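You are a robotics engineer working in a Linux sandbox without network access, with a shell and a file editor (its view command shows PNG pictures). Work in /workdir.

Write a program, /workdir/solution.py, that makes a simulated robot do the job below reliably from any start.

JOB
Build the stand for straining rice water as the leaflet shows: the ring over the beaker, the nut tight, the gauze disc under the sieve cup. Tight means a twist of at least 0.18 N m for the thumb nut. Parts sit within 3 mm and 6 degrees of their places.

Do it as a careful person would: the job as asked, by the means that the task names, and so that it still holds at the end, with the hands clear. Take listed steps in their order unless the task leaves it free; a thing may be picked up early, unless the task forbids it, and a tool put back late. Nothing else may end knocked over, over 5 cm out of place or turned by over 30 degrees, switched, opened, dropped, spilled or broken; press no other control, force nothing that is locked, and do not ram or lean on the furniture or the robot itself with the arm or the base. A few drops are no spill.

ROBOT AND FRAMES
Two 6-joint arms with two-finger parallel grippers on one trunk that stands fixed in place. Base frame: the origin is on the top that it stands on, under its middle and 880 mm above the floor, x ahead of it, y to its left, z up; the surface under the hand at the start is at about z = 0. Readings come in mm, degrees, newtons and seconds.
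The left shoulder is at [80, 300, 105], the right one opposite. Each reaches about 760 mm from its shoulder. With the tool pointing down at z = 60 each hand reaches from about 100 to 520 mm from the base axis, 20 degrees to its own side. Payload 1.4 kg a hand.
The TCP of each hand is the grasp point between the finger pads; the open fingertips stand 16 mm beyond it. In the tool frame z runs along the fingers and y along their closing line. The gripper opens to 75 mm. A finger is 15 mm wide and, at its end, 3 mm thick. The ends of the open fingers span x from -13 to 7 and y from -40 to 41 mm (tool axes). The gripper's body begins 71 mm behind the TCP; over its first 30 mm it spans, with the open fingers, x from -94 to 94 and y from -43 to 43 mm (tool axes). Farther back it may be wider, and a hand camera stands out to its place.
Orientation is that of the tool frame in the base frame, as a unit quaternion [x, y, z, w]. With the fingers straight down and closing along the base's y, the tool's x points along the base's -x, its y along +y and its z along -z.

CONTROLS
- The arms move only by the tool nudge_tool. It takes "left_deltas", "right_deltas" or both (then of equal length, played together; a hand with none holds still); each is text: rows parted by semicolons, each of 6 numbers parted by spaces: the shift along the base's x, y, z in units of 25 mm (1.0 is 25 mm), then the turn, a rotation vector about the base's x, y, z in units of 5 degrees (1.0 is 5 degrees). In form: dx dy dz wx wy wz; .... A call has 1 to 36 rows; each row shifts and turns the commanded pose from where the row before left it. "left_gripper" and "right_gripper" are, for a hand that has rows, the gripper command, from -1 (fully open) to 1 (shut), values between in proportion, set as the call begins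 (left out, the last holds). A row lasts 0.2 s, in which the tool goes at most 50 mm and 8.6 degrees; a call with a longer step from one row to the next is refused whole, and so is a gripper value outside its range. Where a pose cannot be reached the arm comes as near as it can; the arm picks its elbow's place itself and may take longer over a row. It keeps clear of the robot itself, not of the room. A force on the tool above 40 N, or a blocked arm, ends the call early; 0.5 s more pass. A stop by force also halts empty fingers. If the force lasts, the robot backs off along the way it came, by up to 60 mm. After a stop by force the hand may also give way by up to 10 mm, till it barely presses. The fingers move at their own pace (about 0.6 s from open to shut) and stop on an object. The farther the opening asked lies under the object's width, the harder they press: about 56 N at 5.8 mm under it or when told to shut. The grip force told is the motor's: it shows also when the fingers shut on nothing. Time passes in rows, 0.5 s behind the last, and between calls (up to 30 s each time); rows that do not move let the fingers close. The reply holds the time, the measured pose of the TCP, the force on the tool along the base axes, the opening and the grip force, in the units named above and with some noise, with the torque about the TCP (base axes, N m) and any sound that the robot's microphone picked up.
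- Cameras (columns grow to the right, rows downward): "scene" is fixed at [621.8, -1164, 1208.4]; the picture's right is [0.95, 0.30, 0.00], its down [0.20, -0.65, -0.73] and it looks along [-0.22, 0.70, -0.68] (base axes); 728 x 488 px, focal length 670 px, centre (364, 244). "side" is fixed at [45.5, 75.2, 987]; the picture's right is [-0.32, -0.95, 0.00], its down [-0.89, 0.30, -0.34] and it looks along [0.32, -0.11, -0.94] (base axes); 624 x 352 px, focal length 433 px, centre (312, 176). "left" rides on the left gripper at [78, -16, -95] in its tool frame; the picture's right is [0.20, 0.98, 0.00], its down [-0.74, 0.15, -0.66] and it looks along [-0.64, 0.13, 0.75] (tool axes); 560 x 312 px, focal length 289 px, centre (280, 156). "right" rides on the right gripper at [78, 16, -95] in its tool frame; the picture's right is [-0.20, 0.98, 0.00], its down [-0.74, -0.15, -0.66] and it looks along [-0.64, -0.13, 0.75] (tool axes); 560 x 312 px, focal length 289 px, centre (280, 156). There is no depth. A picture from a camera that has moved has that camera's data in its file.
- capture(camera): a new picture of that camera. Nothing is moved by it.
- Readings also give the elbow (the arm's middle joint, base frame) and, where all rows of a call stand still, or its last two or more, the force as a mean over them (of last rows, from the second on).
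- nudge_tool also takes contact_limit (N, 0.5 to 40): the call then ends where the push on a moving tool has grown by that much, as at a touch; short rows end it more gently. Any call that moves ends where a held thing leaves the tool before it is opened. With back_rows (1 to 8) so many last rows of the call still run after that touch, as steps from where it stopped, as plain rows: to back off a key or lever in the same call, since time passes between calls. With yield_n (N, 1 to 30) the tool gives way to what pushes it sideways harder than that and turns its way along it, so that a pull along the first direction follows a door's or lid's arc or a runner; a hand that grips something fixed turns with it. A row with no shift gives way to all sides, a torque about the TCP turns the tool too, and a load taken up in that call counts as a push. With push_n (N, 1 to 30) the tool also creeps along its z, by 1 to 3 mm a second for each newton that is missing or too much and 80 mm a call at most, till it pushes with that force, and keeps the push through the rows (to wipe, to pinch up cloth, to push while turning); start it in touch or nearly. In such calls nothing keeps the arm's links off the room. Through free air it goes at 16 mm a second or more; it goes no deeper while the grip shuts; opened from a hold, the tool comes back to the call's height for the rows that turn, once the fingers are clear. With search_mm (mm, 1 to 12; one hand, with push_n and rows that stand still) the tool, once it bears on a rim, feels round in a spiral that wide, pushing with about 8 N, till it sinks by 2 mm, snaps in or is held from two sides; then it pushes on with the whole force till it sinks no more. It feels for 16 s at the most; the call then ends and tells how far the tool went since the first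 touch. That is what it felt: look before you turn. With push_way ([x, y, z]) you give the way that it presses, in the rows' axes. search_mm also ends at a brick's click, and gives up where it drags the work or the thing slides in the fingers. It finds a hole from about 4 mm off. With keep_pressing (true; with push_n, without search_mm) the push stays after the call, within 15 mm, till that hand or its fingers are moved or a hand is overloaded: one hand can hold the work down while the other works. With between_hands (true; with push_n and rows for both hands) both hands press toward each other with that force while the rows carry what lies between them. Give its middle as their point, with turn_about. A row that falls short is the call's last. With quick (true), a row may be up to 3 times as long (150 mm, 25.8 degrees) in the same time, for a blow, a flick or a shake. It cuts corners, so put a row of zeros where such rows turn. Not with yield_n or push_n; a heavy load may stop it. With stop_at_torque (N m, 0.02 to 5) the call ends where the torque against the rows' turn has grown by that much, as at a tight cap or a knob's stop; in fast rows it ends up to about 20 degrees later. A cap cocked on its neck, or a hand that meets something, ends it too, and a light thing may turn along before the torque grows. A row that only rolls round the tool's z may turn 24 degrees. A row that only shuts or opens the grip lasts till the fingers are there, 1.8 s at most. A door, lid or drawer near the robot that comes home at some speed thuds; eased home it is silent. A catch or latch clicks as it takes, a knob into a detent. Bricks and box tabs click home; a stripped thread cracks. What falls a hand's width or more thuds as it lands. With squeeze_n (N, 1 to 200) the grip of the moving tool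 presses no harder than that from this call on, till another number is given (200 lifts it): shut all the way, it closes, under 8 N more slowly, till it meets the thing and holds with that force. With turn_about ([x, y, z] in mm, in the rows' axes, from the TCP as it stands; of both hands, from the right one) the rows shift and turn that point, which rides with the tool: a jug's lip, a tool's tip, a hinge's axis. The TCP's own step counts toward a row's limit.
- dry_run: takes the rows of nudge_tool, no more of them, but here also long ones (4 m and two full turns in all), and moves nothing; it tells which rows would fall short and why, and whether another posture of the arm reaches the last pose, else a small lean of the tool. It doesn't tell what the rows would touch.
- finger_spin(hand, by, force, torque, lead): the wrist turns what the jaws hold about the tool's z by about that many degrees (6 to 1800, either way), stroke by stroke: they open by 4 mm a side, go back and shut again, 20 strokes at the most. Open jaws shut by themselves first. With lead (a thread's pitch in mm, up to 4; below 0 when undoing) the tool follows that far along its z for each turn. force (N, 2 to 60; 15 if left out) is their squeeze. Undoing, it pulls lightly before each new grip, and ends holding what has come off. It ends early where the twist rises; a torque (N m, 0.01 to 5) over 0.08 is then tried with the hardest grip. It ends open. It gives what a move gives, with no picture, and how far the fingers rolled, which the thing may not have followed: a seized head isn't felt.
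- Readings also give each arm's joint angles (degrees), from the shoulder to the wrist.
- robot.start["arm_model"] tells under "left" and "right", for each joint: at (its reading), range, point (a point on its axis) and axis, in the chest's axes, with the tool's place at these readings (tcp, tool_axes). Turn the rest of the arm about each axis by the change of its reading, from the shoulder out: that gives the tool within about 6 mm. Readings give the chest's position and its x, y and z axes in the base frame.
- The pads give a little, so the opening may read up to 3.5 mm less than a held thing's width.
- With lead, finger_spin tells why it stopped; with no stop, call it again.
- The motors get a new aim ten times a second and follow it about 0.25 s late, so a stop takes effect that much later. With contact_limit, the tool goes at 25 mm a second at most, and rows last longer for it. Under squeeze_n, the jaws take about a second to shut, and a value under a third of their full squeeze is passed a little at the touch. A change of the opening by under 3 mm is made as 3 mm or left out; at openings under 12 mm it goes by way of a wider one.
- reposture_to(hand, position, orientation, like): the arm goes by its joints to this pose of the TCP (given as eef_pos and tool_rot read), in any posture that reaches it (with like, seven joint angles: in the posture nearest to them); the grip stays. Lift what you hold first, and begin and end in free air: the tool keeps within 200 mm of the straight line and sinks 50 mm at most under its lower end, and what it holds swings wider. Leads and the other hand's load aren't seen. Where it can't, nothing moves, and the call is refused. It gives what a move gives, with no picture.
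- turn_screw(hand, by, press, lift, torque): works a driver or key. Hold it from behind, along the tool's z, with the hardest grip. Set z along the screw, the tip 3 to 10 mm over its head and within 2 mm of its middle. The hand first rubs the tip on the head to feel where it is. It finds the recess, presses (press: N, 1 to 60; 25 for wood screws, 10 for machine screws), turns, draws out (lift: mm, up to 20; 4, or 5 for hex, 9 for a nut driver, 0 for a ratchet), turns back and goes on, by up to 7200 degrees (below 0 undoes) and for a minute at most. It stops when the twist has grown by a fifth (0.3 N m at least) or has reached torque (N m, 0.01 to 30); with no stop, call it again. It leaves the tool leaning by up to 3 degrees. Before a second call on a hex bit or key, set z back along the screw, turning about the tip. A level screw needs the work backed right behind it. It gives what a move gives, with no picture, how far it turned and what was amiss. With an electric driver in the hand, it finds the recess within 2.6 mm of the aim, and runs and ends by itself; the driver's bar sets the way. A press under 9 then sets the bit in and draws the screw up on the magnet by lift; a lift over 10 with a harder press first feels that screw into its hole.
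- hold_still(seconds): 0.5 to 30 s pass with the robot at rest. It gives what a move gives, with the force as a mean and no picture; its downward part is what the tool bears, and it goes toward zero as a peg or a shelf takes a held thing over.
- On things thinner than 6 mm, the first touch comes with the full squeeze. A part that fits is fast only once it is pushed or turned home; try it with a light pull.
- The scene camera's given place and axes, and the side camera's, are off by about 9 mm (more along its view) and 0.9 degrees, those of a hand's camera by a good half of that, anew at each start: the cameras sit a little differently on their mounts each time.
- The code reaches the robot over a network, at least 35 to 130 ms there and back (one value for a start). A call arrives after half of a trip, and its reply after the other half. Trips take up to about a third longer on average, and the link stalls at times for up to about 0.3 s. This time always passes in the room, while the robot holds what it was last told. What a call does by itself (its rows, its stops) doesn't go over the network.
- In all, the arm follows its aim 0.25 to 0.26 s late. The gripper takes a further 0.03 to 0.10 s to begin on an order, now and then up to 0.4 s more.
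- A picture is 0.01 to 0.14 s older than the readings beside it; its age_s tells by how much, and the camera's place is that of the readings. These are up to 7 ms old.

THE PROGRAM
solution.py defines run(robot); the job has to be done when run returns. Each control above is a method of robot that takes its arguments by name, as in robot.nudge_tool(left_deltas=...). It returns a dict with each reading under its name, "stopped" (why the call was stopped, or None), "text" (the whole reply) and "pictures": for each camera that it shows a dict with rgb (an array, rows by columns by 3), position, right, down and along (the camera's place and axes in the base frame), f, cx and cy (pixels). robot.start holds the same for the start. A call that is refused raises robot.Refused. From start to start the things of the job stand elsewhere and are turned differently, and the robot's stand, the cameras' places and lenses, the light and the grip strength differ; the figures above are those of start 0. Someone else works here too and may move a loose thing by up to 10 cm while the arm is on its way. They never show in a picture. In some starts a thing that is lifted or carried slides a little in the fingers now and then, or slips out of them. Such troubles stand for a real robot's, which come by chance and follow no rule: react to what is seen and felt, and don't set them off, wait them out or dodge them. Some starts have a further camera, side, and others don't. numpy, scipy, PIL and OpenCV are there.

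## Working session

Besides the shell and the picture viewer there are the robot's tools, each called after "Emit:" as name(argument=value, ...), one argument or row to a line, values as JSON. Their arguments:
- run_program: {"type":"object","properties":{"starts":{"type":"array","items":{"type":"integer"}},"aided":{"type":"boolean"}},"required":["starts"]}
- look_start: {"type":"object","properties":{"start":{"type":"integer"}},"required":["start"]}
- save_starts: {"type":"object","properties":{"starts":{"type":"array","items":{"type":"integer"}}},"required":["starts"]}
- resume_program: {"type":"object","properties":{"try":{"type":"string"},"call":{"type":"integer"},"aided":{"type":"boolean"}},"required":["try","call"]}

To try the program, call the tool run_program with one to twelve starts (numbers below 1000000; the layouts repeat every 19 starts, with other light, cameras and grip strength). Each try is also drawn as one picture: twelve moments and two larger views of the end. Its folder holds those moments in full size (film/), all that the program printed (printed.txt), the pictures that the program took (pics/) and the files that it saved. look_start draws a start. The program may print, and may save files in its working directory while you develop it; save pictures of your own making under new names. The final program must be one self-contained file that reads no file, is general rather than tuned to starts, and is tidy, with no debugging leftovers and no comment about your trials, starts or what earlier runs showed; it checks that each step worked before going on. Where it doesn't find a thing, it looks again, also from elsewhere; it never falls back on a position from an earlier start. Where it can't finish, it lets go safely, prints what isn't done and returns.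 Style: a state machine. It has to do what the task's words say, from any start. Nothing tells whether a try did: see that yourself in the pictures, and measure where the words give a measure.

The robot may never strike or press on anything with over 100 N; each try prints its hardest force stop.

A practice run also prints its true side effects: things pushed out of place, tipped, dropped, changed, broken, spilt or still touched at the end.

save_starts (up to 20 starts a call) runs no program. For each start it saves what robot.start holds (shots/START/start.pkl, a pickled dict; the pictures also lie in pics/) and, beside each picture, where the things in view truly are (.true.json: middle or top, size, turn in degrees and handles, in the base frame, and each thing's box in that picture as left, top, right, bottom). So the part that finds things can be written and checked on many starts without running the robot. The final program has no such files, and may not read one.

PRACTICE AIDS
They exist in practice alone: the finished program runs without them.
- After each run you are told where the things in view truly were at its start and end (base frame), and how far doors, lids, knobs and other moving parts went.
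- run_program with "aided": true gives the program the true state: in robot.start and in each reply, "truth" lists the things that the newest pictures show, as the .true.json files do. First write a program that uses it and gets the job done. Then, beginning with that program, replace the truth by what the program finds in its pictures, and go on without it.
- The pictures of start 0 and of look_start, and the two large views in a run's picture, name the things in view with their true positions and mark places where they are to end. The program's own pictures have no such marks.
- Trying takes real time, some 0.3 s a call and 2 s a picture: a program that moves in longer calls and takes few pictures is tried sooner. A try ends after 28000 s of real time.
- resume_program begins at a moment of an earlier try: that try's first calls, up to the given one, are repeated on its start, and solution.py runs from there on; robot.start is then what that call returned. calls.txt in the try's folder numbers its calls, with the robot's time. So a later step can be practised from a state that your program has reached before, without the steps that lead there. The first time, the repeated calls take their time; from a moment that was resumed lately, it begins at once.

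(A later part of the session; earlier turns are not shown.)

```bash
cd /workdir && cat src/45* src/50*
```

```text
class Eyes:
    """Takes pictures with the hand cameras and brings the belief into line with them."""

    def __init__(self, robot, arms, belief):
        self.robot, self.arms, self.belief = robot, arms, belief
        self.gains = {hand: np.ones(3) for hand in HANDS}
        self.views = {}
        self.loose = set(PARTS)

    def capture(self, hand):
        view = View(self.robot.capture(camera=hand)['pictures'][hand], self.gains[hand])
        self.belief.drift(hand)
        self.views[hand] = view
        return view

    def meshes(self):
        """All that hides other things, by name, with its pose."""
        found = {name: [(thing.mesh, self.belief.pose(name))] for name, thing in THINGS.items()
                 if name in self.belief and thing.lines is None}
        for hand, arm in self.arms.items():
            tool = self.belief.pose(hand)
            found[hand] = [(finger_mesh(round(arm.width)), tool), (PALM, tool)]
        return found

    def measure(self, hands, names, spacing):
        """For each camera and body: outline points, and their sensitivity to the belief's variables."""
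        meshes = self.meshes()
        bodies = sum(meshes.values(), [])
        traces = []
        for hand in hands:
            view = self.views[hand]
            view.pose, camera = self.belief.camera(hand)
            for name in names:
                T, body = self.belief.body(name)
                thing = THINGS.get(name) or Thing(meshes[name][0][0], 'dark', [])
                if not view.may_show(thing.mesh, T):
                    continue
                if thing.lines is None:
                    starts, ends, outer = thing.mesh.outline(place(inverse(T), origin(view.pose)))
                else:
                    starts, ends, outer = *thing.lines, np.zeros(len(thing.lines[0]), bool)
                span = thing.mesh.radius * view.focal / norm(place(T, thing.mesh.centre) - origin(view.pose))
                points, pixels, normals, outer = view.trace(place(T, starts), place(T, ends), outer, bodies,
                                                            spacing * np.clip(span / 50, .5, 1.5))
                if len(points):
                    slopes = view.slopes(points, normals) @ (body - camera)
                    traces.append((view, (pixels, normals, outer, thing.colour), slopes))
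        return traces

    def fit(self, hands, names, most=48):
        """Iterated Kalman update from the outlines of the named bodies; gives how well they match, from 0 to 1."""
        belief = self.belief
        spreads, directions = np.linalg.eigh(belief.covariance)
        root = directions * np.sqrt(np.maximum(spreads, 0))
        total, reach, rounds = np.zeros(belief.size), None, 2
        while rounds:
            traces = self.measure(hands, names, 4 if reach and reach < 10 else 7)
            if sum(len(slopes) for _, _, slopes in traces) < 8:
                return 0
            slopes = np.vstack([slopes for _, _, slopes in traces]) @ root
            reach = reach or int(np.clip(3.5 * np.percentile(norm(slopes), 90), 4, most))
            offsets, weights = map(np.vstack, zip(*[view.matches(*trace, reach) for view, trace, _ in traces]))
            strengths, basis = np.linalg.eigh(slopes.T @ slopes)
            basis = basis[:, strengths > min(.1, strengths[-1] / 2)]
            scales = np.maximum(reach * np.array([.27, .18, .13, .09, .06]), .8)
            step, information = robust_fit(slopes @ basis, offsets, weights, -total @ basis,
                                           1 if reach <= 4 else min(reach ** 2 // 5 + 5, 300), scales)
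            total += basis @ step
            belief.shift(root @ basis @ step)
            rounds -= reach <= 4
            reach = max(reach // 3, 4)
        shrink = root @ basis
        belief.covariance = belief.covariance - shrink @ (np.eye(len(step)) - np.linalg.inv(information)) @ shrink.T
        misses = offsets - (slopes @ basis @ step)[:, None]
        return (weights * np.exp(-.5 * misses ** 2)).max(1).mean()

    def agreement(self, hands, name, least=.2):
        """Share of the visible surface of a part that shows its colour; None where too little of it is in view."""
        part, T = PARTS[name], self.belief.pose(name)
        points = place(T, part.mesh.samples if part.lines is None else part.lines[0])
        others = sum((bodies for other, bodies in self.meshes().items() if other != name), [])
        shares = []
        for hand in hands:
            view = self.views[hand]
            view.pose = self.belief.camera(hand)[0]
            pixels, tint = view.pixels(points), view.tint(part.colour)
            visible = view.holds(pixels) & (view.depths(others, pixels) > view.local(points)[:, 2] - 1)
            share = view.sample(tint, pixels[None])[0]
            if part.lines is not None:
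                share -= view.sample(tint, view.pixels(points + np.outer([-5, 5], T[:3, 2])[:, None])).mean(0)
            shares += list(share[visible])
        return np.mean(shares) if len(shares) > least * len(points) else None

    def set_balance(self, hand):
        """Takes out the camera's colour cast, by the colour of the board."""
        view = self.views[hand]
        view.pose = self.belief.camera(hand)[0]
        points = grid(range(-140, 141, 10), range(-200, 201, 10), [BOARD_TOP])
        pixels = view.pixels(points)
        free = view.holds(pixels) & (view.depths(sum(self.meshes().values(), []), pixels) > view.local(points)[:, 2] - 1)
        if free.sum() > 100:
            colours = view.sample(view.raw, pixels[None])[0][free] + 1
            self.gains[hand] = np.clip(BOARD_COLOUR / np.median(colours / colours[:, 1:2], 0), .8, 1.25)
            view.balance(self.gains[hand])

    def find_board(self, hand):
        """Finds the board by the colours of its top, the foot and the cone, in the newest picture of a camera."""
        view, belief = self.views[hand], self.belief
        belief.reset('base', pose(), np.zeros(6))
        view.pose = belief.camera(hand)[0]
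        boards = grid(range(220, 520, 12), range(-200, 220, 12), [0], range(-30, 31, 10))
        boards = yawed(boards[:, 3], boards[:, :3])
        patches = [('slate', .5, grid((-135, -70, 70, 135), (-195, -90, 90, 195), [BOARD_TOP])),
                   ('slate', -.5, grid((-175, 175), (-140, 0, 140), [0])),
                   ('crimson', 1, place(FIXTURES['foot'].home, FIXTURES['foot'].mesh.samples[:32])),
                   ('green', .5, place(PARTS['cone'].home, PARTS['cone'].mesh.samples[:16])),
                   ('brown', .3, place(PARTS['post'].home, PARTS['post'].mesh.samples[:16]))]
        scores = 0
        for colour, weight, points in patches:
            pixels = view.pixels(place(boards, points))
            scores += weight * (view.sample(view.tint(colour), pixels) * view.holds(pixels)).mean(1)
        belief.reset('base', inverse(boards[np.argmax(scores)]), [25, 25, 2, .1, .1, 4])
        return scores.max() > .5 and self.fit([hand], list(FIXTURES), 60) > .3

    def guesses(self, hands, name, near):
        """For each way that a loose part can lie, the poses at which its colour is best matched."""
        part, meshes = PARTS[name], self.meshes()
        spots = grid(np.arange(-300, 180, 4), np.arange(-280, 300, 4), [0])
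        spots = spots if near is None else spots[norm(spots[:, :2] - near[:2]) < 130]
        spots[:, 2] = BOARD_TOP * over_board(spots)
        spots[FIXTURES['foot'].bulk[0].distance(place(inverse(FIXTURES['foot'].home), spots)) <= 0, 2] += 14
        maps, likely = [], np.zeros(len(spots), bool)
        for hand in hands:
            view = self.views[hand]
            view.pose = self.belief.camera(hand)[0]
            coarse = grid(range(2, view.size[1], 4), range(2, view.size[0], 4))[:, ::-1]
            depth, tint = np.full(len(coarse), 9999.), view.tint(part.colour)
            for other, bodies in meshes.items():
                if other not in (name, 'board'):
                    depths = view.depths(bodies, coarse)
                    depth = np.minimum(depth, depths)
                    if other in HANDS or THINGS[other].colour == part.colour:
                        tint = tint * (1 - cv2.dilate(view.enlarge(np.isfinite(depths)), np.ones((5, 5))))
            if part.lines is not None:
                tint = cv2.GaussianBlur(cv2.dilate(tint, np.ones((3, 3))), (0, 0), 1)
            maps.append((view, tint, view.enlarge(depth)))
            pixels = view.pixels(spots + np.outer([min(part.mesh.centre[2], 20), part.mesh.centre[2] * 1.6], Z)[:, None])
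            haze = cv2.blur(tint, (int(part.mesh.radius),) * 2)
            likely |= (view.holds(pixels, -15) & (view.sample(haze, pixels) > .06)).any(0)
        spots, guesses = spots[likely], []
        for lie, height in part.rests if len(spots) else ():
            found = []
            for yaw in BEARINGS if part.turnable(lie) else [0]:
                T = yawed(yaw) @ pose((0, 0, height), lie)
                T[:2, 3] -= place(T, part.mesh.centre)[:2]
                inner = place(T, part.mesh.samples[:48] if part.lines is None else part.lines[0][::3])
                ways = unit(circle(1, 0))
                halo = ways * ((place(T, part.mesh.corners) @ ways.T).max(0) + 9)[:, None] + Z * inner[:, 2].mean()
                scores = self.coverage(maps, spots, inner) - .6 * self.coverage(maps, spots, halo)
                for _ in range(1 if part.turnable(lie) else 4):
                    best = np.argmax(scores)
                    found.append((scores[best], pose(spots[best]) @ T))
                    scores[norm(spots - spots[best]) < (25 if part.lines is None else 7)] = -1
            found.sort(key=lambda guess: -guess[0])
            guesses += [T for score, T in found[:4] if score > max(.1, found[0][0] / 2)]
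        return guesses

    @staticmethod
    def coverage(maps, spots, points):
        hits, seen = 0, len(points) / 4
        points = spots[:, None] + points
        for view, tint, depth in maps:
            pixels = view.pixels(points)
            visible = view.holds(pixels) & (view.sample(depth, pixels) > view.local(points)[..., 2] - 10)
            hits, seen = hits + (view.sample(tint, pixels) * visible).sum(1), seen + visible.sum(1)
        return hits / seen

    def rate(self, hands, name):
        """Fits a part and tells how sure that is; from 1 on it counts as seen."""
        match, share = self.fit(hands, [name]), self.agreement(hands, name)
        least = {'pale': (.3, .25), 'line': (.28, .25), 'gold': (.3, .3)}.get(PARTS[name].colour, (.33, .5))
        return 0 if share is None else min(match / least[0], 1.5 * share / least[1]) * min(share / least[1], 1)

    def search(self, hands, name, near=None, hints=()):
        """Looks for a part all over the newest pictures, or near a point; the belief changes only where it is found."""
        part, belief = PARTS[name], self.belief
        before = best = belief.save()
        top = 1 if near is None else 1.25
        trials = [(T, [3, 3, 6, 6, 6, 8], 1.2) for T in hints]
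        trials += [(part.home, [1.5, 1.5, .5, 1, 1, 3], 1.3)] * (part.home is not None)
        for T in self.guesses(hands, name, near):
            trials.append((T, [4, 4, .4, .4, .4, 8], 1))
            middle = place(T, part.mesh.centre)
            if over_board(middle, part.mesh.radius) and not over_board(middle, -15):
                outward = np.sign(middle) * np.eye(3)[np.argmax(abs(middle[:2]) - BOARD_HALF)]
                leaning = pose((*origin(T)[:2], BOARD_TOP), turn(15 * np.cross(Z, outward)) @ axes(T))
                trials.append((leaning, [6, 6, 5, 8, 8, 8], .9))
        for T, spread, favour in trials:
            belief.restore(before)
            belief.reset(name, T, spread)
            rating = self.rate(hands, name)
            if rating > 1 and rating * favour > top:
                top, best = rating * favour, belief.save()
        belief.restore(best)
        return best is not before

    def track(self, hands, name, spreads):
        """Follows a known part, trying ever wider spreads; the belief changes only where it is seen."""
        before = self.belief.save()
        for spread in spreads:
            self.belief.widen(name, spread)
            if self.rate(hands, name) > 1:
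                return True
            self.belief.restore(before)
        return False

    def look(self, hands, focus=None):
        """Takes pictures and updates the cameras and the loose parts.

        Tells whether the part in focus is seen, or None if its place is hidden.
        """
        belief = self.belief
        for hand in hands:
            self.capture(hand)
            self.fit([hand], [name for name in THINGS if name in belief and name not in self.loose and name != focus])
        for name in PARTS:
            if name in belief and name in self.loose and name != focus and self.agreement(hands, name, .6) is not None:
                if not self.track(hands, name, ([.3, .3, .1, .1, .1, .5], [2, 2, .5, 1, 1, 3])):
                    self.search(hands, name, origin(belief.pose(name)))
        if focus not in belief or self.agreement(hands, focus) is None:
            return None
        if focus in belief.holders:
            return self.track(hands, focus, ([.4, .4, .4, .7, .7, .7], [3, 1, 3, 3, 8, 3], [8, 2, 8, 6, 20, 6]))
        return self.track(hands, focus, ([.7, .7, .2, .3, .3, 1], [3, 3, 2, 3, 3, 5])) or self.search(hands, focus)


# ---------------------------------------------------------------------------------------------------- planning

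@dataclass
class Plan:
    hand: str
    grip: Grip
    hold: object        # the tool in the part's frame
    spin: float = 0     # the part's turn on its place
    stop: object = None     # where it is set down for a new grasp, if it can't go to its place at once


def backed(tools, distance):
    """Tool poses drawn back from a grasp, half along the fingers and half upward."""
    return pose(origin(tools) + distance * unit(Z - tools[..., :3, 2]), axes(tools))


def raised(T, height):
    return pose(Z * height) @ T


@functools.lru_cache(None)
def holds(name):
    """All the grips and tool poses, in the part's frame, at which the open gripper keeps clear of the part."""
    found = []
    for grip in PARTS[name].grips:
        tools = grip.hold(*grid(grip.bearings, grip.pitches).T)
        balls = np.vstack([PALM_BALLS, np.pad(finger_points(grip.opening), ((0, 0), (0, 1)), constant_values=1)])
        room = np.min([solid.distance(place(tools, balls[:, :3])) - balls[:, 3] for solid in PARTS[name].bulk], (0, 2))
        found += [(grip, tool) for tool in tools[room > 0]]
    return found


class Planner:
    """Chooses grasps, viewpoints and ways that the arms can reach and that touch nothing."""

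    def __init__(self, arms, belief, eyes):
        self.arms, self.belief, self.eyes = arms, belief, eyes
        self.random = np.random.default_rng(0)
        self.unknown = 0        # height up to which a part that isn't found yet may stand anywhere

    def solve(self, hand, goals, start=None):
        return self.arms[hand].chain.solve(inverse(self.belief.values['base']) @ goals, start)

    def tools(self, hand, joints):
        return self.belief.values['base'] @ self.arms[hand].chain.tool(joints)

    def balls(self, hand, joints, openings, load=True):
        """Centres and radii of spheres that cover an arm, its fingers and what it holds."""
        chain = self.arms[hand].chain
        links = self.belief.values['base'] @ chain.links(joints)
        shoulder, elbow, wrist, side = chain.points[1:5]
        limbs = [(1, np.linspace(shoulder, elbow, 5)[1:], 48), (2, np.linspace(elbow, wrist, 7)[1:], 52),
                 (3, side[None], 44)]
        points = [finger_points(*openings)]
        for name, holder in self.belief.holders.items():
            if load and holder == hand:
                points.append(place(self.belief.values[name], PARTS[name].mesh.samples))
        points = np.vstack(points)
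        centres = [place(links[..., i, :, :], middles) for i, middles, _ in limbs]
        centres.append(place(links[..., 5, :, :] @ chain.end, np.vstack([PALM_BALLS[:, :3], points])))
        radii = [np.full(len(middles), radius) for _, middles, radius in limbs] + [PALM_BALLS[:, 3], 0 * points[:, 0]]
        return np.concatenate(centres, -2), np.concatenate(radii)

    def from_own_arm(self, hand, joints, points):
        """How far points keep from the upper arm and the shoulder's stand."""
        chain, base = self.arms[hand].chain, self.belief.values['base']
        shoulder, elbow = np.moveaxis(place(base @ chain.links(joints)[..., 1, :, :], chain.points[1:3]), -2, 0)
        offsets, bone = points - shoulder[..., None, :], (elbow - shoulder)[..., None, :]
        shares = np.clip((offsets * bone).sum(-1) / (bone ** 2).sum(-1), 0, 1)
        stand = rod(55, 0, 130, place(base, chain.points[0])[:2])
        return np.minimum(norm(offsets - shares[..., None] * bone) - 44, stand.distance(points))

    def obstacles(self, skip=()):
        solids = [([solid], T) for solid, T in SURROUNDINGS] + [([rod(45, 0, 900)], self.belief.values['base'])]
        solids.append(([Block((-290, -290, -99), (190, 290, self.unknown))], pose()))
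        solids += [(thing.bulk, self.belief.pose(name)) for name, thing in THINGS.items()
                   if name in self.belief and name not in self.belief.holders and name not in skip]
        return [(bulk, inverse(T)) for bulk, T in solids]

    def clearance(self, hand, openings=(), load=True, skip=(), alone=False):
        """Gives a function that tells how far postures of an arm keep from everything else."""
        obstacles, other = self.obstacles(skip), OTHER[hand]
        others, sizes = self.balls(other, self.belief.joints(other), [self.arms[other].width])
        thin = (sizes > 0) | (np.arange(len(sizes)) % 4 == 0)
        others, sizes = others[thin], np.maximum(sizes[thin], 6)

        def distance(joints):
            centres, radii = self.balls(hand, joints, openings or [self.arms[hand].width], load)
            nearest = np.full(centres.shape[:-1], np.inf)
            for bulk, T in obstacles:
                local = centres @ axes(T).T + origin(T)
                for solid in bulk:
                    nearest = np.minimum(nearest, solid.distance(local))
            nearest[..., 10:] = np.minimum(nearest[..., 10:], self.from_own_arm(hand, joints, centres[..., 10:, :]))
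            if not alone:
                squares = (centres ** 2).sum(-1)[..., None] - 2 * centres @ others.T + (others ** 2).sum(-1)
                nearest = np.minimum(nearest, (np.sqrt(np.maximum(squares, 0)) - sizes).min(-1) - 8)
            return (nearest - radii).min(-1)
        return distance

    def route(self, hand, goal):
        """Postures from the present one to the goal, between which the joints can move evenly."""
        chain, start, distance = self.arms[hand].chain, self.belief.joints(hand), self.clearance(hand)
        ends = np.array([start, goal])
        tips, room = origin(chain.tool(ends)), distance(ends)
        lever = np.array([7, 7, 6, 4, 3.5, 2])

        def free(corners, wanted):
            path = np.vstack([np.linspace(a, b, int(norm((b - a) * lever) / 14) + 2)
                              for a, b in zip(corners, corners[1:])])
            needed = (room - 1 + .2 * norm(origin(chain.tool(path))[:, None] - tips)).min(1)
            return (distance(path) >= np.minimum(needed, wanted)).all()

        def detour(near):
            size = self.random.uniform(.15, 1)
            joints = near + size * (self.random.normal(size=6) * [14, 14, 18, 20, 12, 12] + [0, -18, 5, -5, 0, 0])
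            return np.clip(joints, chain.low + 6, chain.high - 6)

        ways = [[detour(start + self.random.uniform(.1, .9) * (goal - start))] for _ in range(150)]
        ways += [[detour(start), detour(goal)] for _ in range(250)]
        ways = [ends] + sorted((np.array([start, *way, goal]) for way in ways),
                               key=lambda corners: norm(np.diff(corners, axis=0) * lever).sum())
        for wanted in (25, 12):
            for corners in ways:
                if (distance(corners[1:-1]) >= wanted).all() and free(corners, wanted):
                    return corners
        raise Setback(f'no free way for the {hand} arm')

    def strain(self, name, hand, grip, tools, rise, back=35):
        """Cost of gripping a part at each tool pose, and of coming from above or behind; infinite if it can't be."""
        marks = np.round(tools[..., :3, :] * [50, 50, 50, 1] + .123).reshape(-1, 12)
        _, first, copies = np.unique(marks, axis=0, return_index=True, return_inverse=True)
        distinct = tools.reshape(-1, 4, 4)[first]
        cost = np.full(len(distinct), np.inf)
        fit = np.flatnonzero(distinct[:, 2, 2] < -.25)
        if len(fit):
            stations = np.array([distinct, backed(distinct, back), raised(distinct, rise)])
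            joints, margins = self.solve(hand, stations[:, fit])
            margin = margins.min(0)
            fit, joints, margin = fit[margin > 3], joints[:, margin > 3], margin[margin > 3]
        if len(fit):
            room = self.clearance(hand, np.linspace(grip.width, grip.opening, 3).tolist(), False, [name], True)
            room = room(joints).min(0)
            cost[fit] = np.where(room > 0, ramp(margin, 13, 3) ** 2 + ramp(room, 6, 0) ** 2, np.inf)
            cost[fit] += (abs(joints[0, :, 5]) / 120) ** 2 / 2 + (abs(joints[0, :, 4] - 90) / 60) ** 2 / 2
        return cost[copies.ravel()].reshape(tools.shape[:-2])

    def costs(self, name, plans, poses, rise):
        """Strain for each of the part's poses (rows) and each plan's hold (columns)."""
        costs = []
        for (hand, grip), group in itertools.groupby(plans, lambda plan: (plan.hand, plan.grip)):
            costs.append(self.strain(name, hand, grip, poses[:, None] @ np.array([plan.hold for plan in group]), rise))
        return np.hstack(costs)

    def stops(self, name):
        """Poses in which a part can lie free on the board."""
        part, obstacles = PARTS[name], self.obstacles([name, 'board'])

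        def room(points):
            return np.min([solid.distance(place(T, points.reshape(-1, 3))).reshape(points.shape[:-1])
                           for bulk, T in obstacles for solid in bulk], 0)
        spots = grid(range(-100, 101, 10), range(-160, 161, 10), [BOARD_TOP])
        free, poses = np.minimum(room(spots + 5 * Z), 75) - norm(spots) / 50, []
        for _ in range(3):
            spot = spots[np.argmax(free)]
            free[norm(spots - spot) < 70] = -99
            for lie, height in part.rests:
                T = pose((0, 0, height), lie)
                T[:2, 3] -= place(T, [0, 0, part.mesh.centre[2]])[:2]
                poses += list(yawed(BEARINGS if part.turnable(lie) else [0], spot) @ T)
        poses = np.array(poses)
        return poses[room(place(poses, part.mesh.samples)).min(1) > 8]

    def plan(self, name, seat, held=None, shun=(), aside=False):
        """The best way to bring a part to its seat, or to a stop on the way or aside.

        Held is the plan of a part that is in hand; shun lists holds that have failed.
        """
        part, now = PARTS[name], self.belief.pose(name)
        plans = [Plan(hand, grip, hold) for hand in HANDS for grip, hold in holds(name)] + [held] * bool(held)
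        taking = self.costs(name, plans, now[None], part.draw)[0]
        taking += [plan.hold[2, 2] / 2 + .5 + sum(norm(gap(plan.hold, T)[3:]) < 25 for T in shun) for plan in plans]
        if held:
            taking[:-1], taking[-1] = np.inf, 0
        spins = np.array(part.headings if len(part.headings) else BEARINGS)
        putting = self.costs(name, plans, seat @ yawed(spins), part.stages[0])
        putting += abs(wrap(spins + heading(seat) - heading(now)))[:, None] / 400
        spins, putting = spins[np.argmin(putting, 0)], putting.min(0) + (np.inf if aside else 0)
        best = np.argmin(taking + putting)
        cost, choice = taking[best] + putting[best], replace(plans[best], spin=spins[best], stop=None)
        stops, firsts = self.stops(name), np.argsort(taking)[:min(np.isfinite(taking).sum(), 60)]
        if cost > 2.5 and len(stops) and len(firsts):
            firsts, seconds = np.sort(firsts), np.flatnonzero(np.isfinite(putting))
            there = taking[firsts] + self.costs(name, [plans[i] for i in firsts], stops, 30)
            onward = np.full(len(stops), 9.) + tilt(stops) / 90
            useful = np.flatnonzero(np.isfinite(there.min(1)))
            if len(useful) and len(seconds):
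                again = putting[seconds] + self.costs(name, [plans[i] for i in seconds], stops[useful], part.draw)
                onward[useful] = np.minimum(onward[useful], again.min(1))
            totals = there + onward[:, None] + 1
            stop, first = np.unravel_index(np.argmin(totals), totals.shape)
            if totals[stop, first] < cost:
                cost, choice = totals[stop, first], replace(plans[firsts[first]], stop=stops[stop])
        if not np.isfinite(cost):
            raise Setback('no way to grip and place it')
        return choice

    def sweep(self, name, hand, grip, hold):
        """The longest run of turns about the upright through which a hand can follow a round part that it holds so."""
        turns = np.arange(-150, 151, 5) - bearing(hold)
        fits = np.isfinite(self.strain(name, hand, grip, yawed(turns, origin(self.belief.pose(name))) @ hold, 6, 6))
        runs = np.split(turns, np.flatnonzero(np.diff(fits)) + 1)[int(not fits[0])::2]
        return max(runs, key=len, default=[])

    def viewpoint(self, hand, targets, distances, hidden=(), across=None, tried=()):
        """A posture whose camera sees the target points, if possible at right angles to the bearing across."""
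        belief, view = self.belief, self.eyes.views[hand]
        yaw, pitch, reach = grid(range(-135, 136, 15), range(-25, 56, 10), distances).T
        cameras = pose(R=aim(yaw, pitch)) @ belief.values[hand, 'mount']
        sights = axes(cameras) @ unit(np.array([0, -.15, 1]))
        cameras = pose(targets.mean(0) - reach[:, None] * sights, axes(cameras))
        tools = cameras @ inverse(belief.values[hand, 'mount'])
        joints, margin = self.solve(hand, tools)
        fit = np.flatnonzero((margin > 5) & (origin(tools)[:, 2] > 85))
        room = self.clearance(hand, [WIDEST])(joints[fit])
        fit, room = fit[room > 22], room[room > 22]
        scores = -reach[fit] / 500 - ramp(room, 45, 22) * .2 - abs(sights[fit, 2] + .5) * .4
        if across is not None:
            scores -= (unit(sights[fit, :2]) @ unit(across[:2])) ** 2 * .6
        for eye in tried:
            scores -= ramp(norm(origin(cameras[fit]) - eye), 120, 0)
        bodies = sum((bodies for name, bodies in self.eyes.meshes().items() if name not in (hand, *hidden)), [])
        best, top, kept = None, -np.inf, view.pose
        for k in np.argsort(-scores)[:40]:
            view.pose = cameras[fit[k]]
            pixels = view.pixels(targets)
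            depths = view.depths(bodies + [(finger_mesh(WIDEST), tools[fit[k]])], pixels)
            score = scores[k] + 1.5 * (view.holds(pixels, 15) & (depths > view.local(targets)[:, 2])).mean()
            if score > top:
                best, top = joints[fit[k]], score
        view.pose = kept
        return best
```

```bash
cd /workdir && cat src/60*  dev/hook.py
```

```text
# ------------------------------------------------------------------------------------------------------ motion

def eased(count):
    """Shares of a way that start and end gently."""
    return (1 - np.cos(np.arange(1, count + 1) / count * np.pi)) / 2


class Mover:
    """Moves the arms in joint space, leading each joint by its friction."""
    SUBSETS = np.array(list(itertools.product((0, 1), repeat=6)))[1:]
    SCATTER = np.array([.08, .2, .3, .12, .08, .15])        # of the smallest step of each joint
    REST = np.array([.55, .1, .05, .3, .55, .55])           # share of the lead that keeps a joint still

    def __init__(self, robot, arms, belief, planner):
        self.robot, self.arms, self.belief, self.planner = robot, arms, belief, planner

    def read(self, reply):
        for arm in self.arms.values():
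            arm.read(reply)

    def anchor(self, hand, T=None):
        """Sets the commanded pose anew, in the base frame; by default to where the tool is."""
        arm = self.arms[hand]
        T = arm.pose if T is None else T
        self.read(self.robot.reposture_to(hand=hand, position=origin(T).tolist(),
                                          orientation=Rotation.from_matrix(axes(T)).as_quat().tolist()))
        arm.command = arm.chain.solve(T, arm.reading)[0]
        arm.way = np.sign(arm.command - arm.reading)

    def send(self, hand, commands, **options):
        arm = self.arms[hand]
        rows = arm.rows(commands)
        for first in range(0, len(rows), 36):
            texts, ends = zip(*rows[first:first + 36])
            reply = self.robot.nudge_tool(**{hand + '_deltas': '; '.join(texts)}, **options)
            arm.command = ends[-1]
            self.read(reply)
            if reply['stopped'] or 'out of reach' in reply['text']:
                self.anchor(hand)
                if 'stop_at_torque' in options and 'torque' in (reply['stopped'] or ''):
                    raise Resistance
                raise Setback(f'the {hand} arm stopped: {reply["stopped"] or "out of reach"}')

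    def holding_still(self, hand, share=REST):
        arm = self.arms[hand]
        return self.belief.joints(hand) - self.belief.bias(hand) + share * arm.lead(arm.sliding)

    def jaws(self, hand, opening, squeeze=None):
        """Opens the fingers so far, or shuts them with that squeeze, with the arm's joints at rest."""
        options = {hand + '_gripper': float(1 - 2 * opening / WIDEST)}
        if squeeze:
            options['squeeze_n'] = squeeze
        if abs(self.holding_still(hand) - self.arms[hand].command).max() > 1:
            self.send(hand, [self.holding_still(hand)] * 2)
        self.send(hand, [self.arms[hand].command], **options)

    def effort(self, hand, joints, point, forces):
        """How far the commands must lead the joints for forces at a point of the tool."""
        base, chain = self.belief.values['base'], self.arms[hand].chain
        J = axes(base) @ chain.jacobian(joints, place(chain.tool(joints), point))[1][:3]
        return forces @ J / RAD / 1000 / STIFFNESS

    def follow(self, hand, path, free=True, force=0, **options):
        """Goes along true postures; in free air it learns the joints' friction from where they end."""
        arm, bias = self.arms[hand], self.belief.bias(hand)
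        anchor = turning = self.belief.joints(hand)
        commands = []
        for i, joints in enumerate(path):
            ahead = path[min(i + 1, len(path) - 1)] - anchor
            way = np.where(abs(ahead) > .12, np.sign(ahead), arm.way)
            turning, arm.way = np.where(way != arm.way, anchor, turning), way
            starting = (abs(anchor - turning) < .3) & (abs(path[-1] - turning) > .3) & (i < len(path) - 1)
            anchor = np.where((joints - anchor) * way > 0, joints, anchor)
            lead = arm.lead(np.where(starting, arm.sticking, arm.sliding), joints)
            lead *= np.where(abs(path - turning).max(0) > .12, 1, self.REST)
            commands.append(anchor - bias + lead + self.effort(hand, joints, (0, 0, 0), -force * Z))
        self.send(hand, commands, **options)
        lags = arm.command + bias - self.belief.joints(hand)
        if free and abs(lags).max() > 5:
            self.anchor(hand)
            raise Setback(f'the {hand} arm is held up')
        for j in np.flatnonzero(free & (abs(anchor - turning) > 1.5)):
            side = int(arm.way[j] > 0)
            arm.sliding[side, j] += .2 * (np.clip(lags[j] / arm.lead()[j], .4, 1.8) - arm.sliding[side, j])

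    def travel(self, hand, goal, pace=24):
        """Goes to a posture by a free way, at about that many mm a row."""
        corners = self.planner.route(hand, goal)
        lengths = np.r_[0, np.cumsum(norm(np.diff(corners, axis=0) * [6, 6, 5, 4, 4, 4]))]
        marks = eased(int(lengths[-1] / pace) + 3) * lengths[-1]
        self.follow(hand, np.array([np.interp(marks, lengths, column) for column in corners.T]).T)

    def reach(self, hand, goal, pace=24):
        joints, margin = self.planner.solve(hand, goal)
        if margin < 1:
            raise Setback(f'out of the {hand} arm\'s reach')
        self.travel(hand, joints, pace)

    def glide(self, hand, poses, **options):
        path, margins = self.planner.solve(hand, poses, self.belief.joints(hand))
        if margins.min() < min(margins[0], 0) - 1:
            raise Setback(f'out of the {hand} arm\'s reach')
        self.follow(hand, path, **options)

    def line(self, hand, goal, pace=6, free=True):
        """Moves the tool straight to a pose."""
        tool = self.belief.pose(hand)
        step = gap(tool, goal)
        shares = eased(int(max(norm(step[:3]), 3 * norm(step[3:])) / pace) + 3)
        self.glide(hand, moved(tool, np.outer(shares, step)), free=free)

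    def swing(self, hand, centre, angle, goal=None, pace=8, **options):
        """Turns the tool about the upright through a point, blending into the goal if there is one."""
        shares = eased(int(abs(angle) / pace) + 2)
        turns = yawed(angle * shares, centre) @ pose(-centre)
        tool = self.belief.pose(hand)
        step = np.zeros(6) if goal is None else gap(tool, inverse(turns[-1]) @ goal)
        self.glide(hand, turns @ moved(tool, np.outer(shares, step)), **options)

    def jacobian(self, hand, key):
        """Shift of a point of the tool, and the tool's turn, for one degree of each joint."""
        base, chain, joints = self.belief.values['base'], self.arms[hand].chain, self.belief.joints(hand)
        J = chain.jacobian(joints, place(chain.tool(joints), key))[1]
        return np.vstack([axes(base) @ J[:3], axes(base) @ J[3:]])

    def miss(self, hand, goal, key):
        """The step that brings a point of the tool, and the tool's axes, to where they are at the goal."""
        tool = self.belief.pose(hand)
        return np.r_[place(goal, key) - place(tool, key), gap(tool, goal)[3:]]

    def trim(self, hand, goal, key, weights, rounds=8):
        """Steps the fewest joints till each weighted miss is under 1; key is the tool's point that counts."""
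        arm = self.arms[hand]
        for _ in range(rounds):
            before, miss = self.belief.joints(hand), weights @ self.miss(hand, goal, key)
            if abs(miss).max() < 1:
                return True
            J = weights @ self.jacobian(hand, key) * self.SUBSETS[:, None]
            Jt = np.swapaxes(J, 1, 2)
            steps = np.linalg.solve(Jt @ J + .1 * np.eye(6), (Jt @ miss)[..., None])[..., 0]
            scatter = (norm(Jt) * (self.SCATTER + .2 * np.minimum(abs(steps), 1))) ** 2
            step = steps[np.argmin(norm((J @ steps[..., None])[..., 0] - miss) ** 2 + .5 * scatter.sum(1))]
            active, large = abs(step) > .02, abs(step) > .7
            arm.way = np.where(active, np.sign(step), arm.way)
            rest, slide = self.holding_still(hand), self.holding_still(hand, 1) + step
            kick = self.holding_still(hand, 0) + arm.lead(arm.sticking) + np.where(large, step, 2 * step)
            commands = [np.where(large, kick, rest), np.where(large, slide, np.where(active, kick, rest)),
                        np.where(large, slide, rest + step)]
            self.send(hand, commands + [rest + step] * int(large.any()))
            short = (before + step - self.belief.joints(hand)) * arm.way
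            for j in np.flatnonzero(active & (~large | (short > .7 * abs(step)))):
                change = np.clip(short[j], -.4, .25) + .12 * (short[j] > .7 * abs(step[j]))
                side = int(arm.way[j] > 0)
                arm.sticking[side, j] = np.clip(arm.sticking[side, j] + change / abs(arm.lead()[j]), .6, 2.4)
        return abs(weights @ self.miss(hand, goal, key)).max() < 1

    def arc(self, hand, key):
        """How a point of the tool moves for each mm that the shoulder joint alone lowers it."""
        shift = self.jacobian(hand, key)[:3, 1]
        return shift / -shift[2]

    def dip(self, hand, key, depth, force):
        """Lowers the tool by the shoulder joint alone, so that the other joints' friction keeps its way exact.

        Tells whether it got that deep before the push rose to the force.
        """
        arm = self.arms[hand]
        end = self.belief.joints(hand)[1] - depth / self.jacobian(hand, key)[2, 1]
        arm.way[1] = 1
        lead = arm.lead(arm.sliding)[1]
        most = 1.35 * lead + self.effort(hand, self.belief.joints(hand), key, -force * Z)[1]
        command = self.holding_still(hand)
        command[1] = self.holding_still(hand, .8)[1]
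        for _ in range(12):
            left, here = end - self.belief.joints(hand)[1], self.holding_still(hand, 0)[1]
            if left < .1 or command[1] - here > most:
                break
            step = np.eye(6)[1] * np.clip(here + lead + left - command[1], .25, .7)
            self.send(hand, [command + step / 2, command + step])
            command = command + step
        return end - self.belief.joints(hand)[1] < .2

    def press(self, hand, key, force, wiggle=0):
        """Pushes a point of the tool straight down for a moment, if asked with a sideways force that circles."""
        arm = self.arms[hand]
        forces = np.outer([.35, .7, 1, 1], -force * Z)
        if wiggle:
            forces = np.vstack([forces, np.tile(circle(wiggle, -force, 6), (2, 1)), forces[-1]])
        sinking = np.linalg.lstsq(self.jacobian(hand, key), np.r_[-Z, 0, 0, 0], rcond=None)[0]
        arm.way = np.sign(sinking)
        start = self.holding_still(hand, ramp(abs(sinking), 0, .05))
        self.send(hand, start + self.effort(hand, self.belief.joints(hand), key, forces))
        self.send(hand, [self.holding_still(hand, .3)] * 2)


# ======================= development hook (not part of the final program)
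import pickle, time, traceback, copy
np.set_printoptions(precision=1, suppress=True, linewidth=220)
LOG = open('log.txt', 'w')
TRUTH, SNAPS, JOB, RATES = {}, [], [], []
TNAME = {'post': 'square post', 'cone': 'filter cone', 'lid': 'sieve lid', 'nut': 'thumb nut', 'disc': 'gauze disc', 'ring': 'ring arm', 'cup': 'sieve cup', 'beaker': 'measuring beaker', 'foot': 'stand foot'}
class Recorder:
    def __init__(self, robot):
        self.robot, self.start, self.Refused, self.calls, self.shots = robot, robot.start, robot.Refused, [], 0
        self.calls.append(('start', {}, robot.start)); self.truth(robot.start)
    def truth(self, r):
        t = r.get('truth')
        if t:
            for x in (t['things'] if isinstance(t, dict) else t): TRUTH[x['name']] = dict(x, call=len(self.calls))
    def __getattr__(self, name):
        def call(**kw):
            try: r = getattr(self.robot, name)(**kw)
            except self.Refused as e:
                self.calls.append((name, kw, str(e))); say('REFUSED', name, str(e)[:200]); raise
            slim = dict(r); slim['pictures'] = {k: {a: b for a, b in v.items() if a != 'rgb'} for k, v in (r.get('pictures') or {}).items()}
            self.shots += len(slim['pictures']); self.truth(r)
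            self.calls.append((name, kw, slim))
            if r.get('stopped'): say('STOPPED', r['stopped'])
            for line in r.get('text', '').splitlines():
                if 'sound' in line or 'heard' in line: say('SOUND', line)
            return r
        return call
def say(*a):
    print('%3d' % (len(JOB[0].robot.calls) - 1), *a, file=LOG); LOG.flush()
def wrap_method(cls, name, after, before=None):
    if not hasattr(cls, name): return
    old = getattr(cls, name)
    def new(self, *a, **k):
        if before: before(self, *a, **k)
        n = len(JOB[0].robot.calls); out = old(self, *a, **k); after(self, out, len(JOB[0].robot.calls) - n, *a, **k); return out
    new.__name__ = name; setattr(cls, name, new)
def p6(T): return np.r_[origin(T), rotvec(axes(T))]
POINTS = {}
def checkpoint(j):
    skip = ('robot', 'arms', 'belief', 'eyes', 'planner', 'mover', 'views', 'chain', 'plan', 'random')
    d = {k: {a: b for a, b in vars(o).items() if a not in skip} for k, o in dict(job=j, belief=j.belief, eyes=j.eyes, **j.arms).items()}
    d['belief']['covariance'] = d['belief']['covariance'].astype(np.float32)
    if j.plan: d['plan'] = dict(vars(j.plan), grip=next((n, i) for n in PARTS for i, g in enumerate(PARTS[n].grips) if g is j.plan.grip))
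    return pickle.dumps(d)
def resume(j, data):
    d = pickle.loads(data); d['belief']['covariance'] = d['belief']['covariance'].astype(float)
    for k, o in dict(job=j, belief=j.belief, eyes=j.eyes, **j.arms).items(): vars(o).update(d[k])
    if 'plan' in d: n, i = d['plan']['grip']; j.plan = Plan(**dict(d['plan'], grip=PARTS[n].grips[i]))
    for h in HANDS: j.eyes.views[h] = View(j.robot.start['pictures'][h])
def state_hook(name):
    old = getattr(Job, name)
    def new(self):
        POINTS[len(self.robot.calls) - 1] = (name, checkpoint(self))
        say('==', name, self.todo[:1], 't=%s' % next((c[2]['t'] for c in self.robot.calls[::-1] if isinstance(c[2], dict) and 't' in c[2]), 0)); return old(self)
    new.__name__ = name; setattr(Job, name, new)
for _n in 'survey choose seek approach grasp lift carry align insert release check recover screw stroke tighten finish set_down review give_up advance withdraw abandon report'.split():
    if hasattr(Job, _n): state_hook(_n)
def versus(name):
    t, b = TRUTH.get(TNAME.get(name)), TRUTH.get('strainer parts board'); j = JOB[0]
    if not t or not b or name not in j.belief or t['call'] < len(j.robot.calls) - 3: return ''
    T = j.belief.pose(name); c = np.array(t['centre']) - np.array(b['centre']) * [1, 1, 0]
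    return 'TRUE %s t%s y%s err %s t%.0f' % (c, t['tilt'], t['yaw'], place(T, THINGS[name].mesh.centre) - c, tilt(T))
def snap(self, hands, focus=None, *a, **k):
    j = JOB[0]; b = self.belief
    SNAPS.append(dict(call=len(j.robot.calls), shot=j.robot.shots, hands=list(hands), focus=focus, args=(a, k), saved=b.save(), holders=dict(b.holders), seen_at=dict(b.seen_at),
                      arms={h: {k: copy.copy(v) for k, v in vars(a).items() if k != 'chain'} for h, a in self.arms.items()},
                      eyes={k: copy.copy(v) for k, v in vars(self).items() if k not in ('robot', 'arms', 'belief', 'views')}))
def after_look(self, out, n, hands, focus=None, *a, **k):
    j = JOB[0]; s = ''; SNAPS[-1]['after'] = self.belief.save(); SNAPS[-1]['truth'] = copy.deepcopy(TRUTH)
    if focus and focus in self.belief:
        if focus in self.belief.holders and j.plan and j.todo and focus == j.name:
            s = 'misfit %s slip %s' % (j.misfit(), gap(inverse(j.plan.hold), self.belief.values[focus]))
        else: s = 'at %s' % p6(self.belief.pose(focus))
    say('look', ''.join(h[0] for h in hands), focus, out, s, versus(focus), '|', ' '.join(RATES)); RATES.clear()
wrap_method(Eyes, 'look', after_look, snap)
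def after_fit(self, out, n, hands, names, *a, **k): RATES.append('%s=%.2f' % (names[0][:4] if len(names) == 1 else 'fix', out))
wrap_method(Eyes, 'fit', after_fit)
def after_rate(self, out, n, hands, name, *a, **k): RATES[-1] += '(%.1f)' % out
wrap_method(Eyes, 'rate', after_rate)
def after_search(self, out, n, hands, name, *a, **k):
    say('search', name, out, p6(self.belief.pose(name)) if name in self.belief else '', versus(name), '|', ' '.join(RATES[-6:])); RATES.clear()
wrap_method(Eyes, 'search', after_search)
def after_trim(self, out, n, hand, goal, key, tol, *a, **k):
    T = self.belief.pose(hand); say('trim', out, n, np.r_[place(T, key) - place(goal, key), gap(goal, T)[3:]])
wrap_method(Mover, 'trim', after_trim)
def after_line(self, out, n, hand, goal, *a, **k): say('line', hand[0], 'off', gap(goal, self.belief.pose(hand)), 'F', self.arms[hand].wrench[:3], 'w', self.arms[hand].width)
wrap_method(Mover, 'line', after_line)
def after_swing(self, out, n, hand, centre, angle, *a, **k):
    arm = self.arms[hand]
    with np.printoptions(precision=2): say('swing %.0f to %.1f' % (angle, bearing(self.belief.pose(hand))), 'tcp', place(self.belief.pose(hand), (0, 0, 11)) - centre, 'F', arm.wrench[:3].round(1), 'T', arm.wrench[3:], 'lag', arm.command - arm.reading, 'w', arm.width)
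wrap_method(Mover, 'swing', after_swing)
def after_push(self, out, n, hand, *a, **k):
    j = JOB[0]; say('dip/press', a[1:], j.misfit() if j.name in self.belief else '')
wrap_method(Mover, 'dip', after_push); wrap_method(Mover, 'press', after_push)
def after_jaws(self, out, n, hand, *a, **k): say('jaws', hand[0], a, self.arms[hand].width)
wrap_method(Mover, 'jaws', after_jaws)
def after_plan(self, p, n, name, seat, *a, **k):
    g = seat @ yawed(p.spin) if p.stop is None else p.stop
    say('plan', p.hand, 'pitch %.0f bearing %.0f > %.0f' % (tilt(p.hold @ pose(R=np.diag([-1, 1, -1.]))), bearing(self.belief.pose(name) @ p.hold), bearing(g @ p.hold)), '' if p.stop is None else 'STOP %s' % p6(p.stop))
wrap_method(Planner, 'plan', after_plan)
def after_route(self, out, n, hand, goal, *a, **k): say('route', hand[0], len(out), 'to', origin(self.tools(hand, goal)).round(), goal.round())
wrap_method(Planner, 'route', after_route)
def run(robot):
    rec = Recorder(robot); t0 = time.process_time(); state = None
    if 'RESUME' in globals():
        import base64, zlib
        rec.start, (state, data), TRUTH0 = pickle.loads(zlib.decompress(base64.b85decode(RESUME))); rec.calls[0] = ('start', {}, rec.start); TRUTH.update(TRUTH0)
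    job = Job(rec); JOB[:] = [job]
    try:
        if state: resume(job, data); job.mover.read(robot.start) if 't' in robot.start else None
        if 'setup' in globals(): setup(job)
        job.run(getattr(job, globals().get('STATE', state)) if state else job.survey)
    except Exception:
        print(traceback.format_exc()[-1200:])
    finally:
        print('calls', len(rec.calls), 'pictures', rec.shots, 'cpu %.0f' % (time.process_time() - t0))
        pickle.dump((rec.calls, SNAPS), open('calls.pkl', 'wb')); pickle.dump((rec.start, POINTS, TRUTH), open('points.pkl', 'wb')); LOG.close()

_adv = Job.advance
def advance(self):
    say('DONE', self.name, self.faults(self.name), versus(self.name)); return _adv(self)
Job.advance = advance
```

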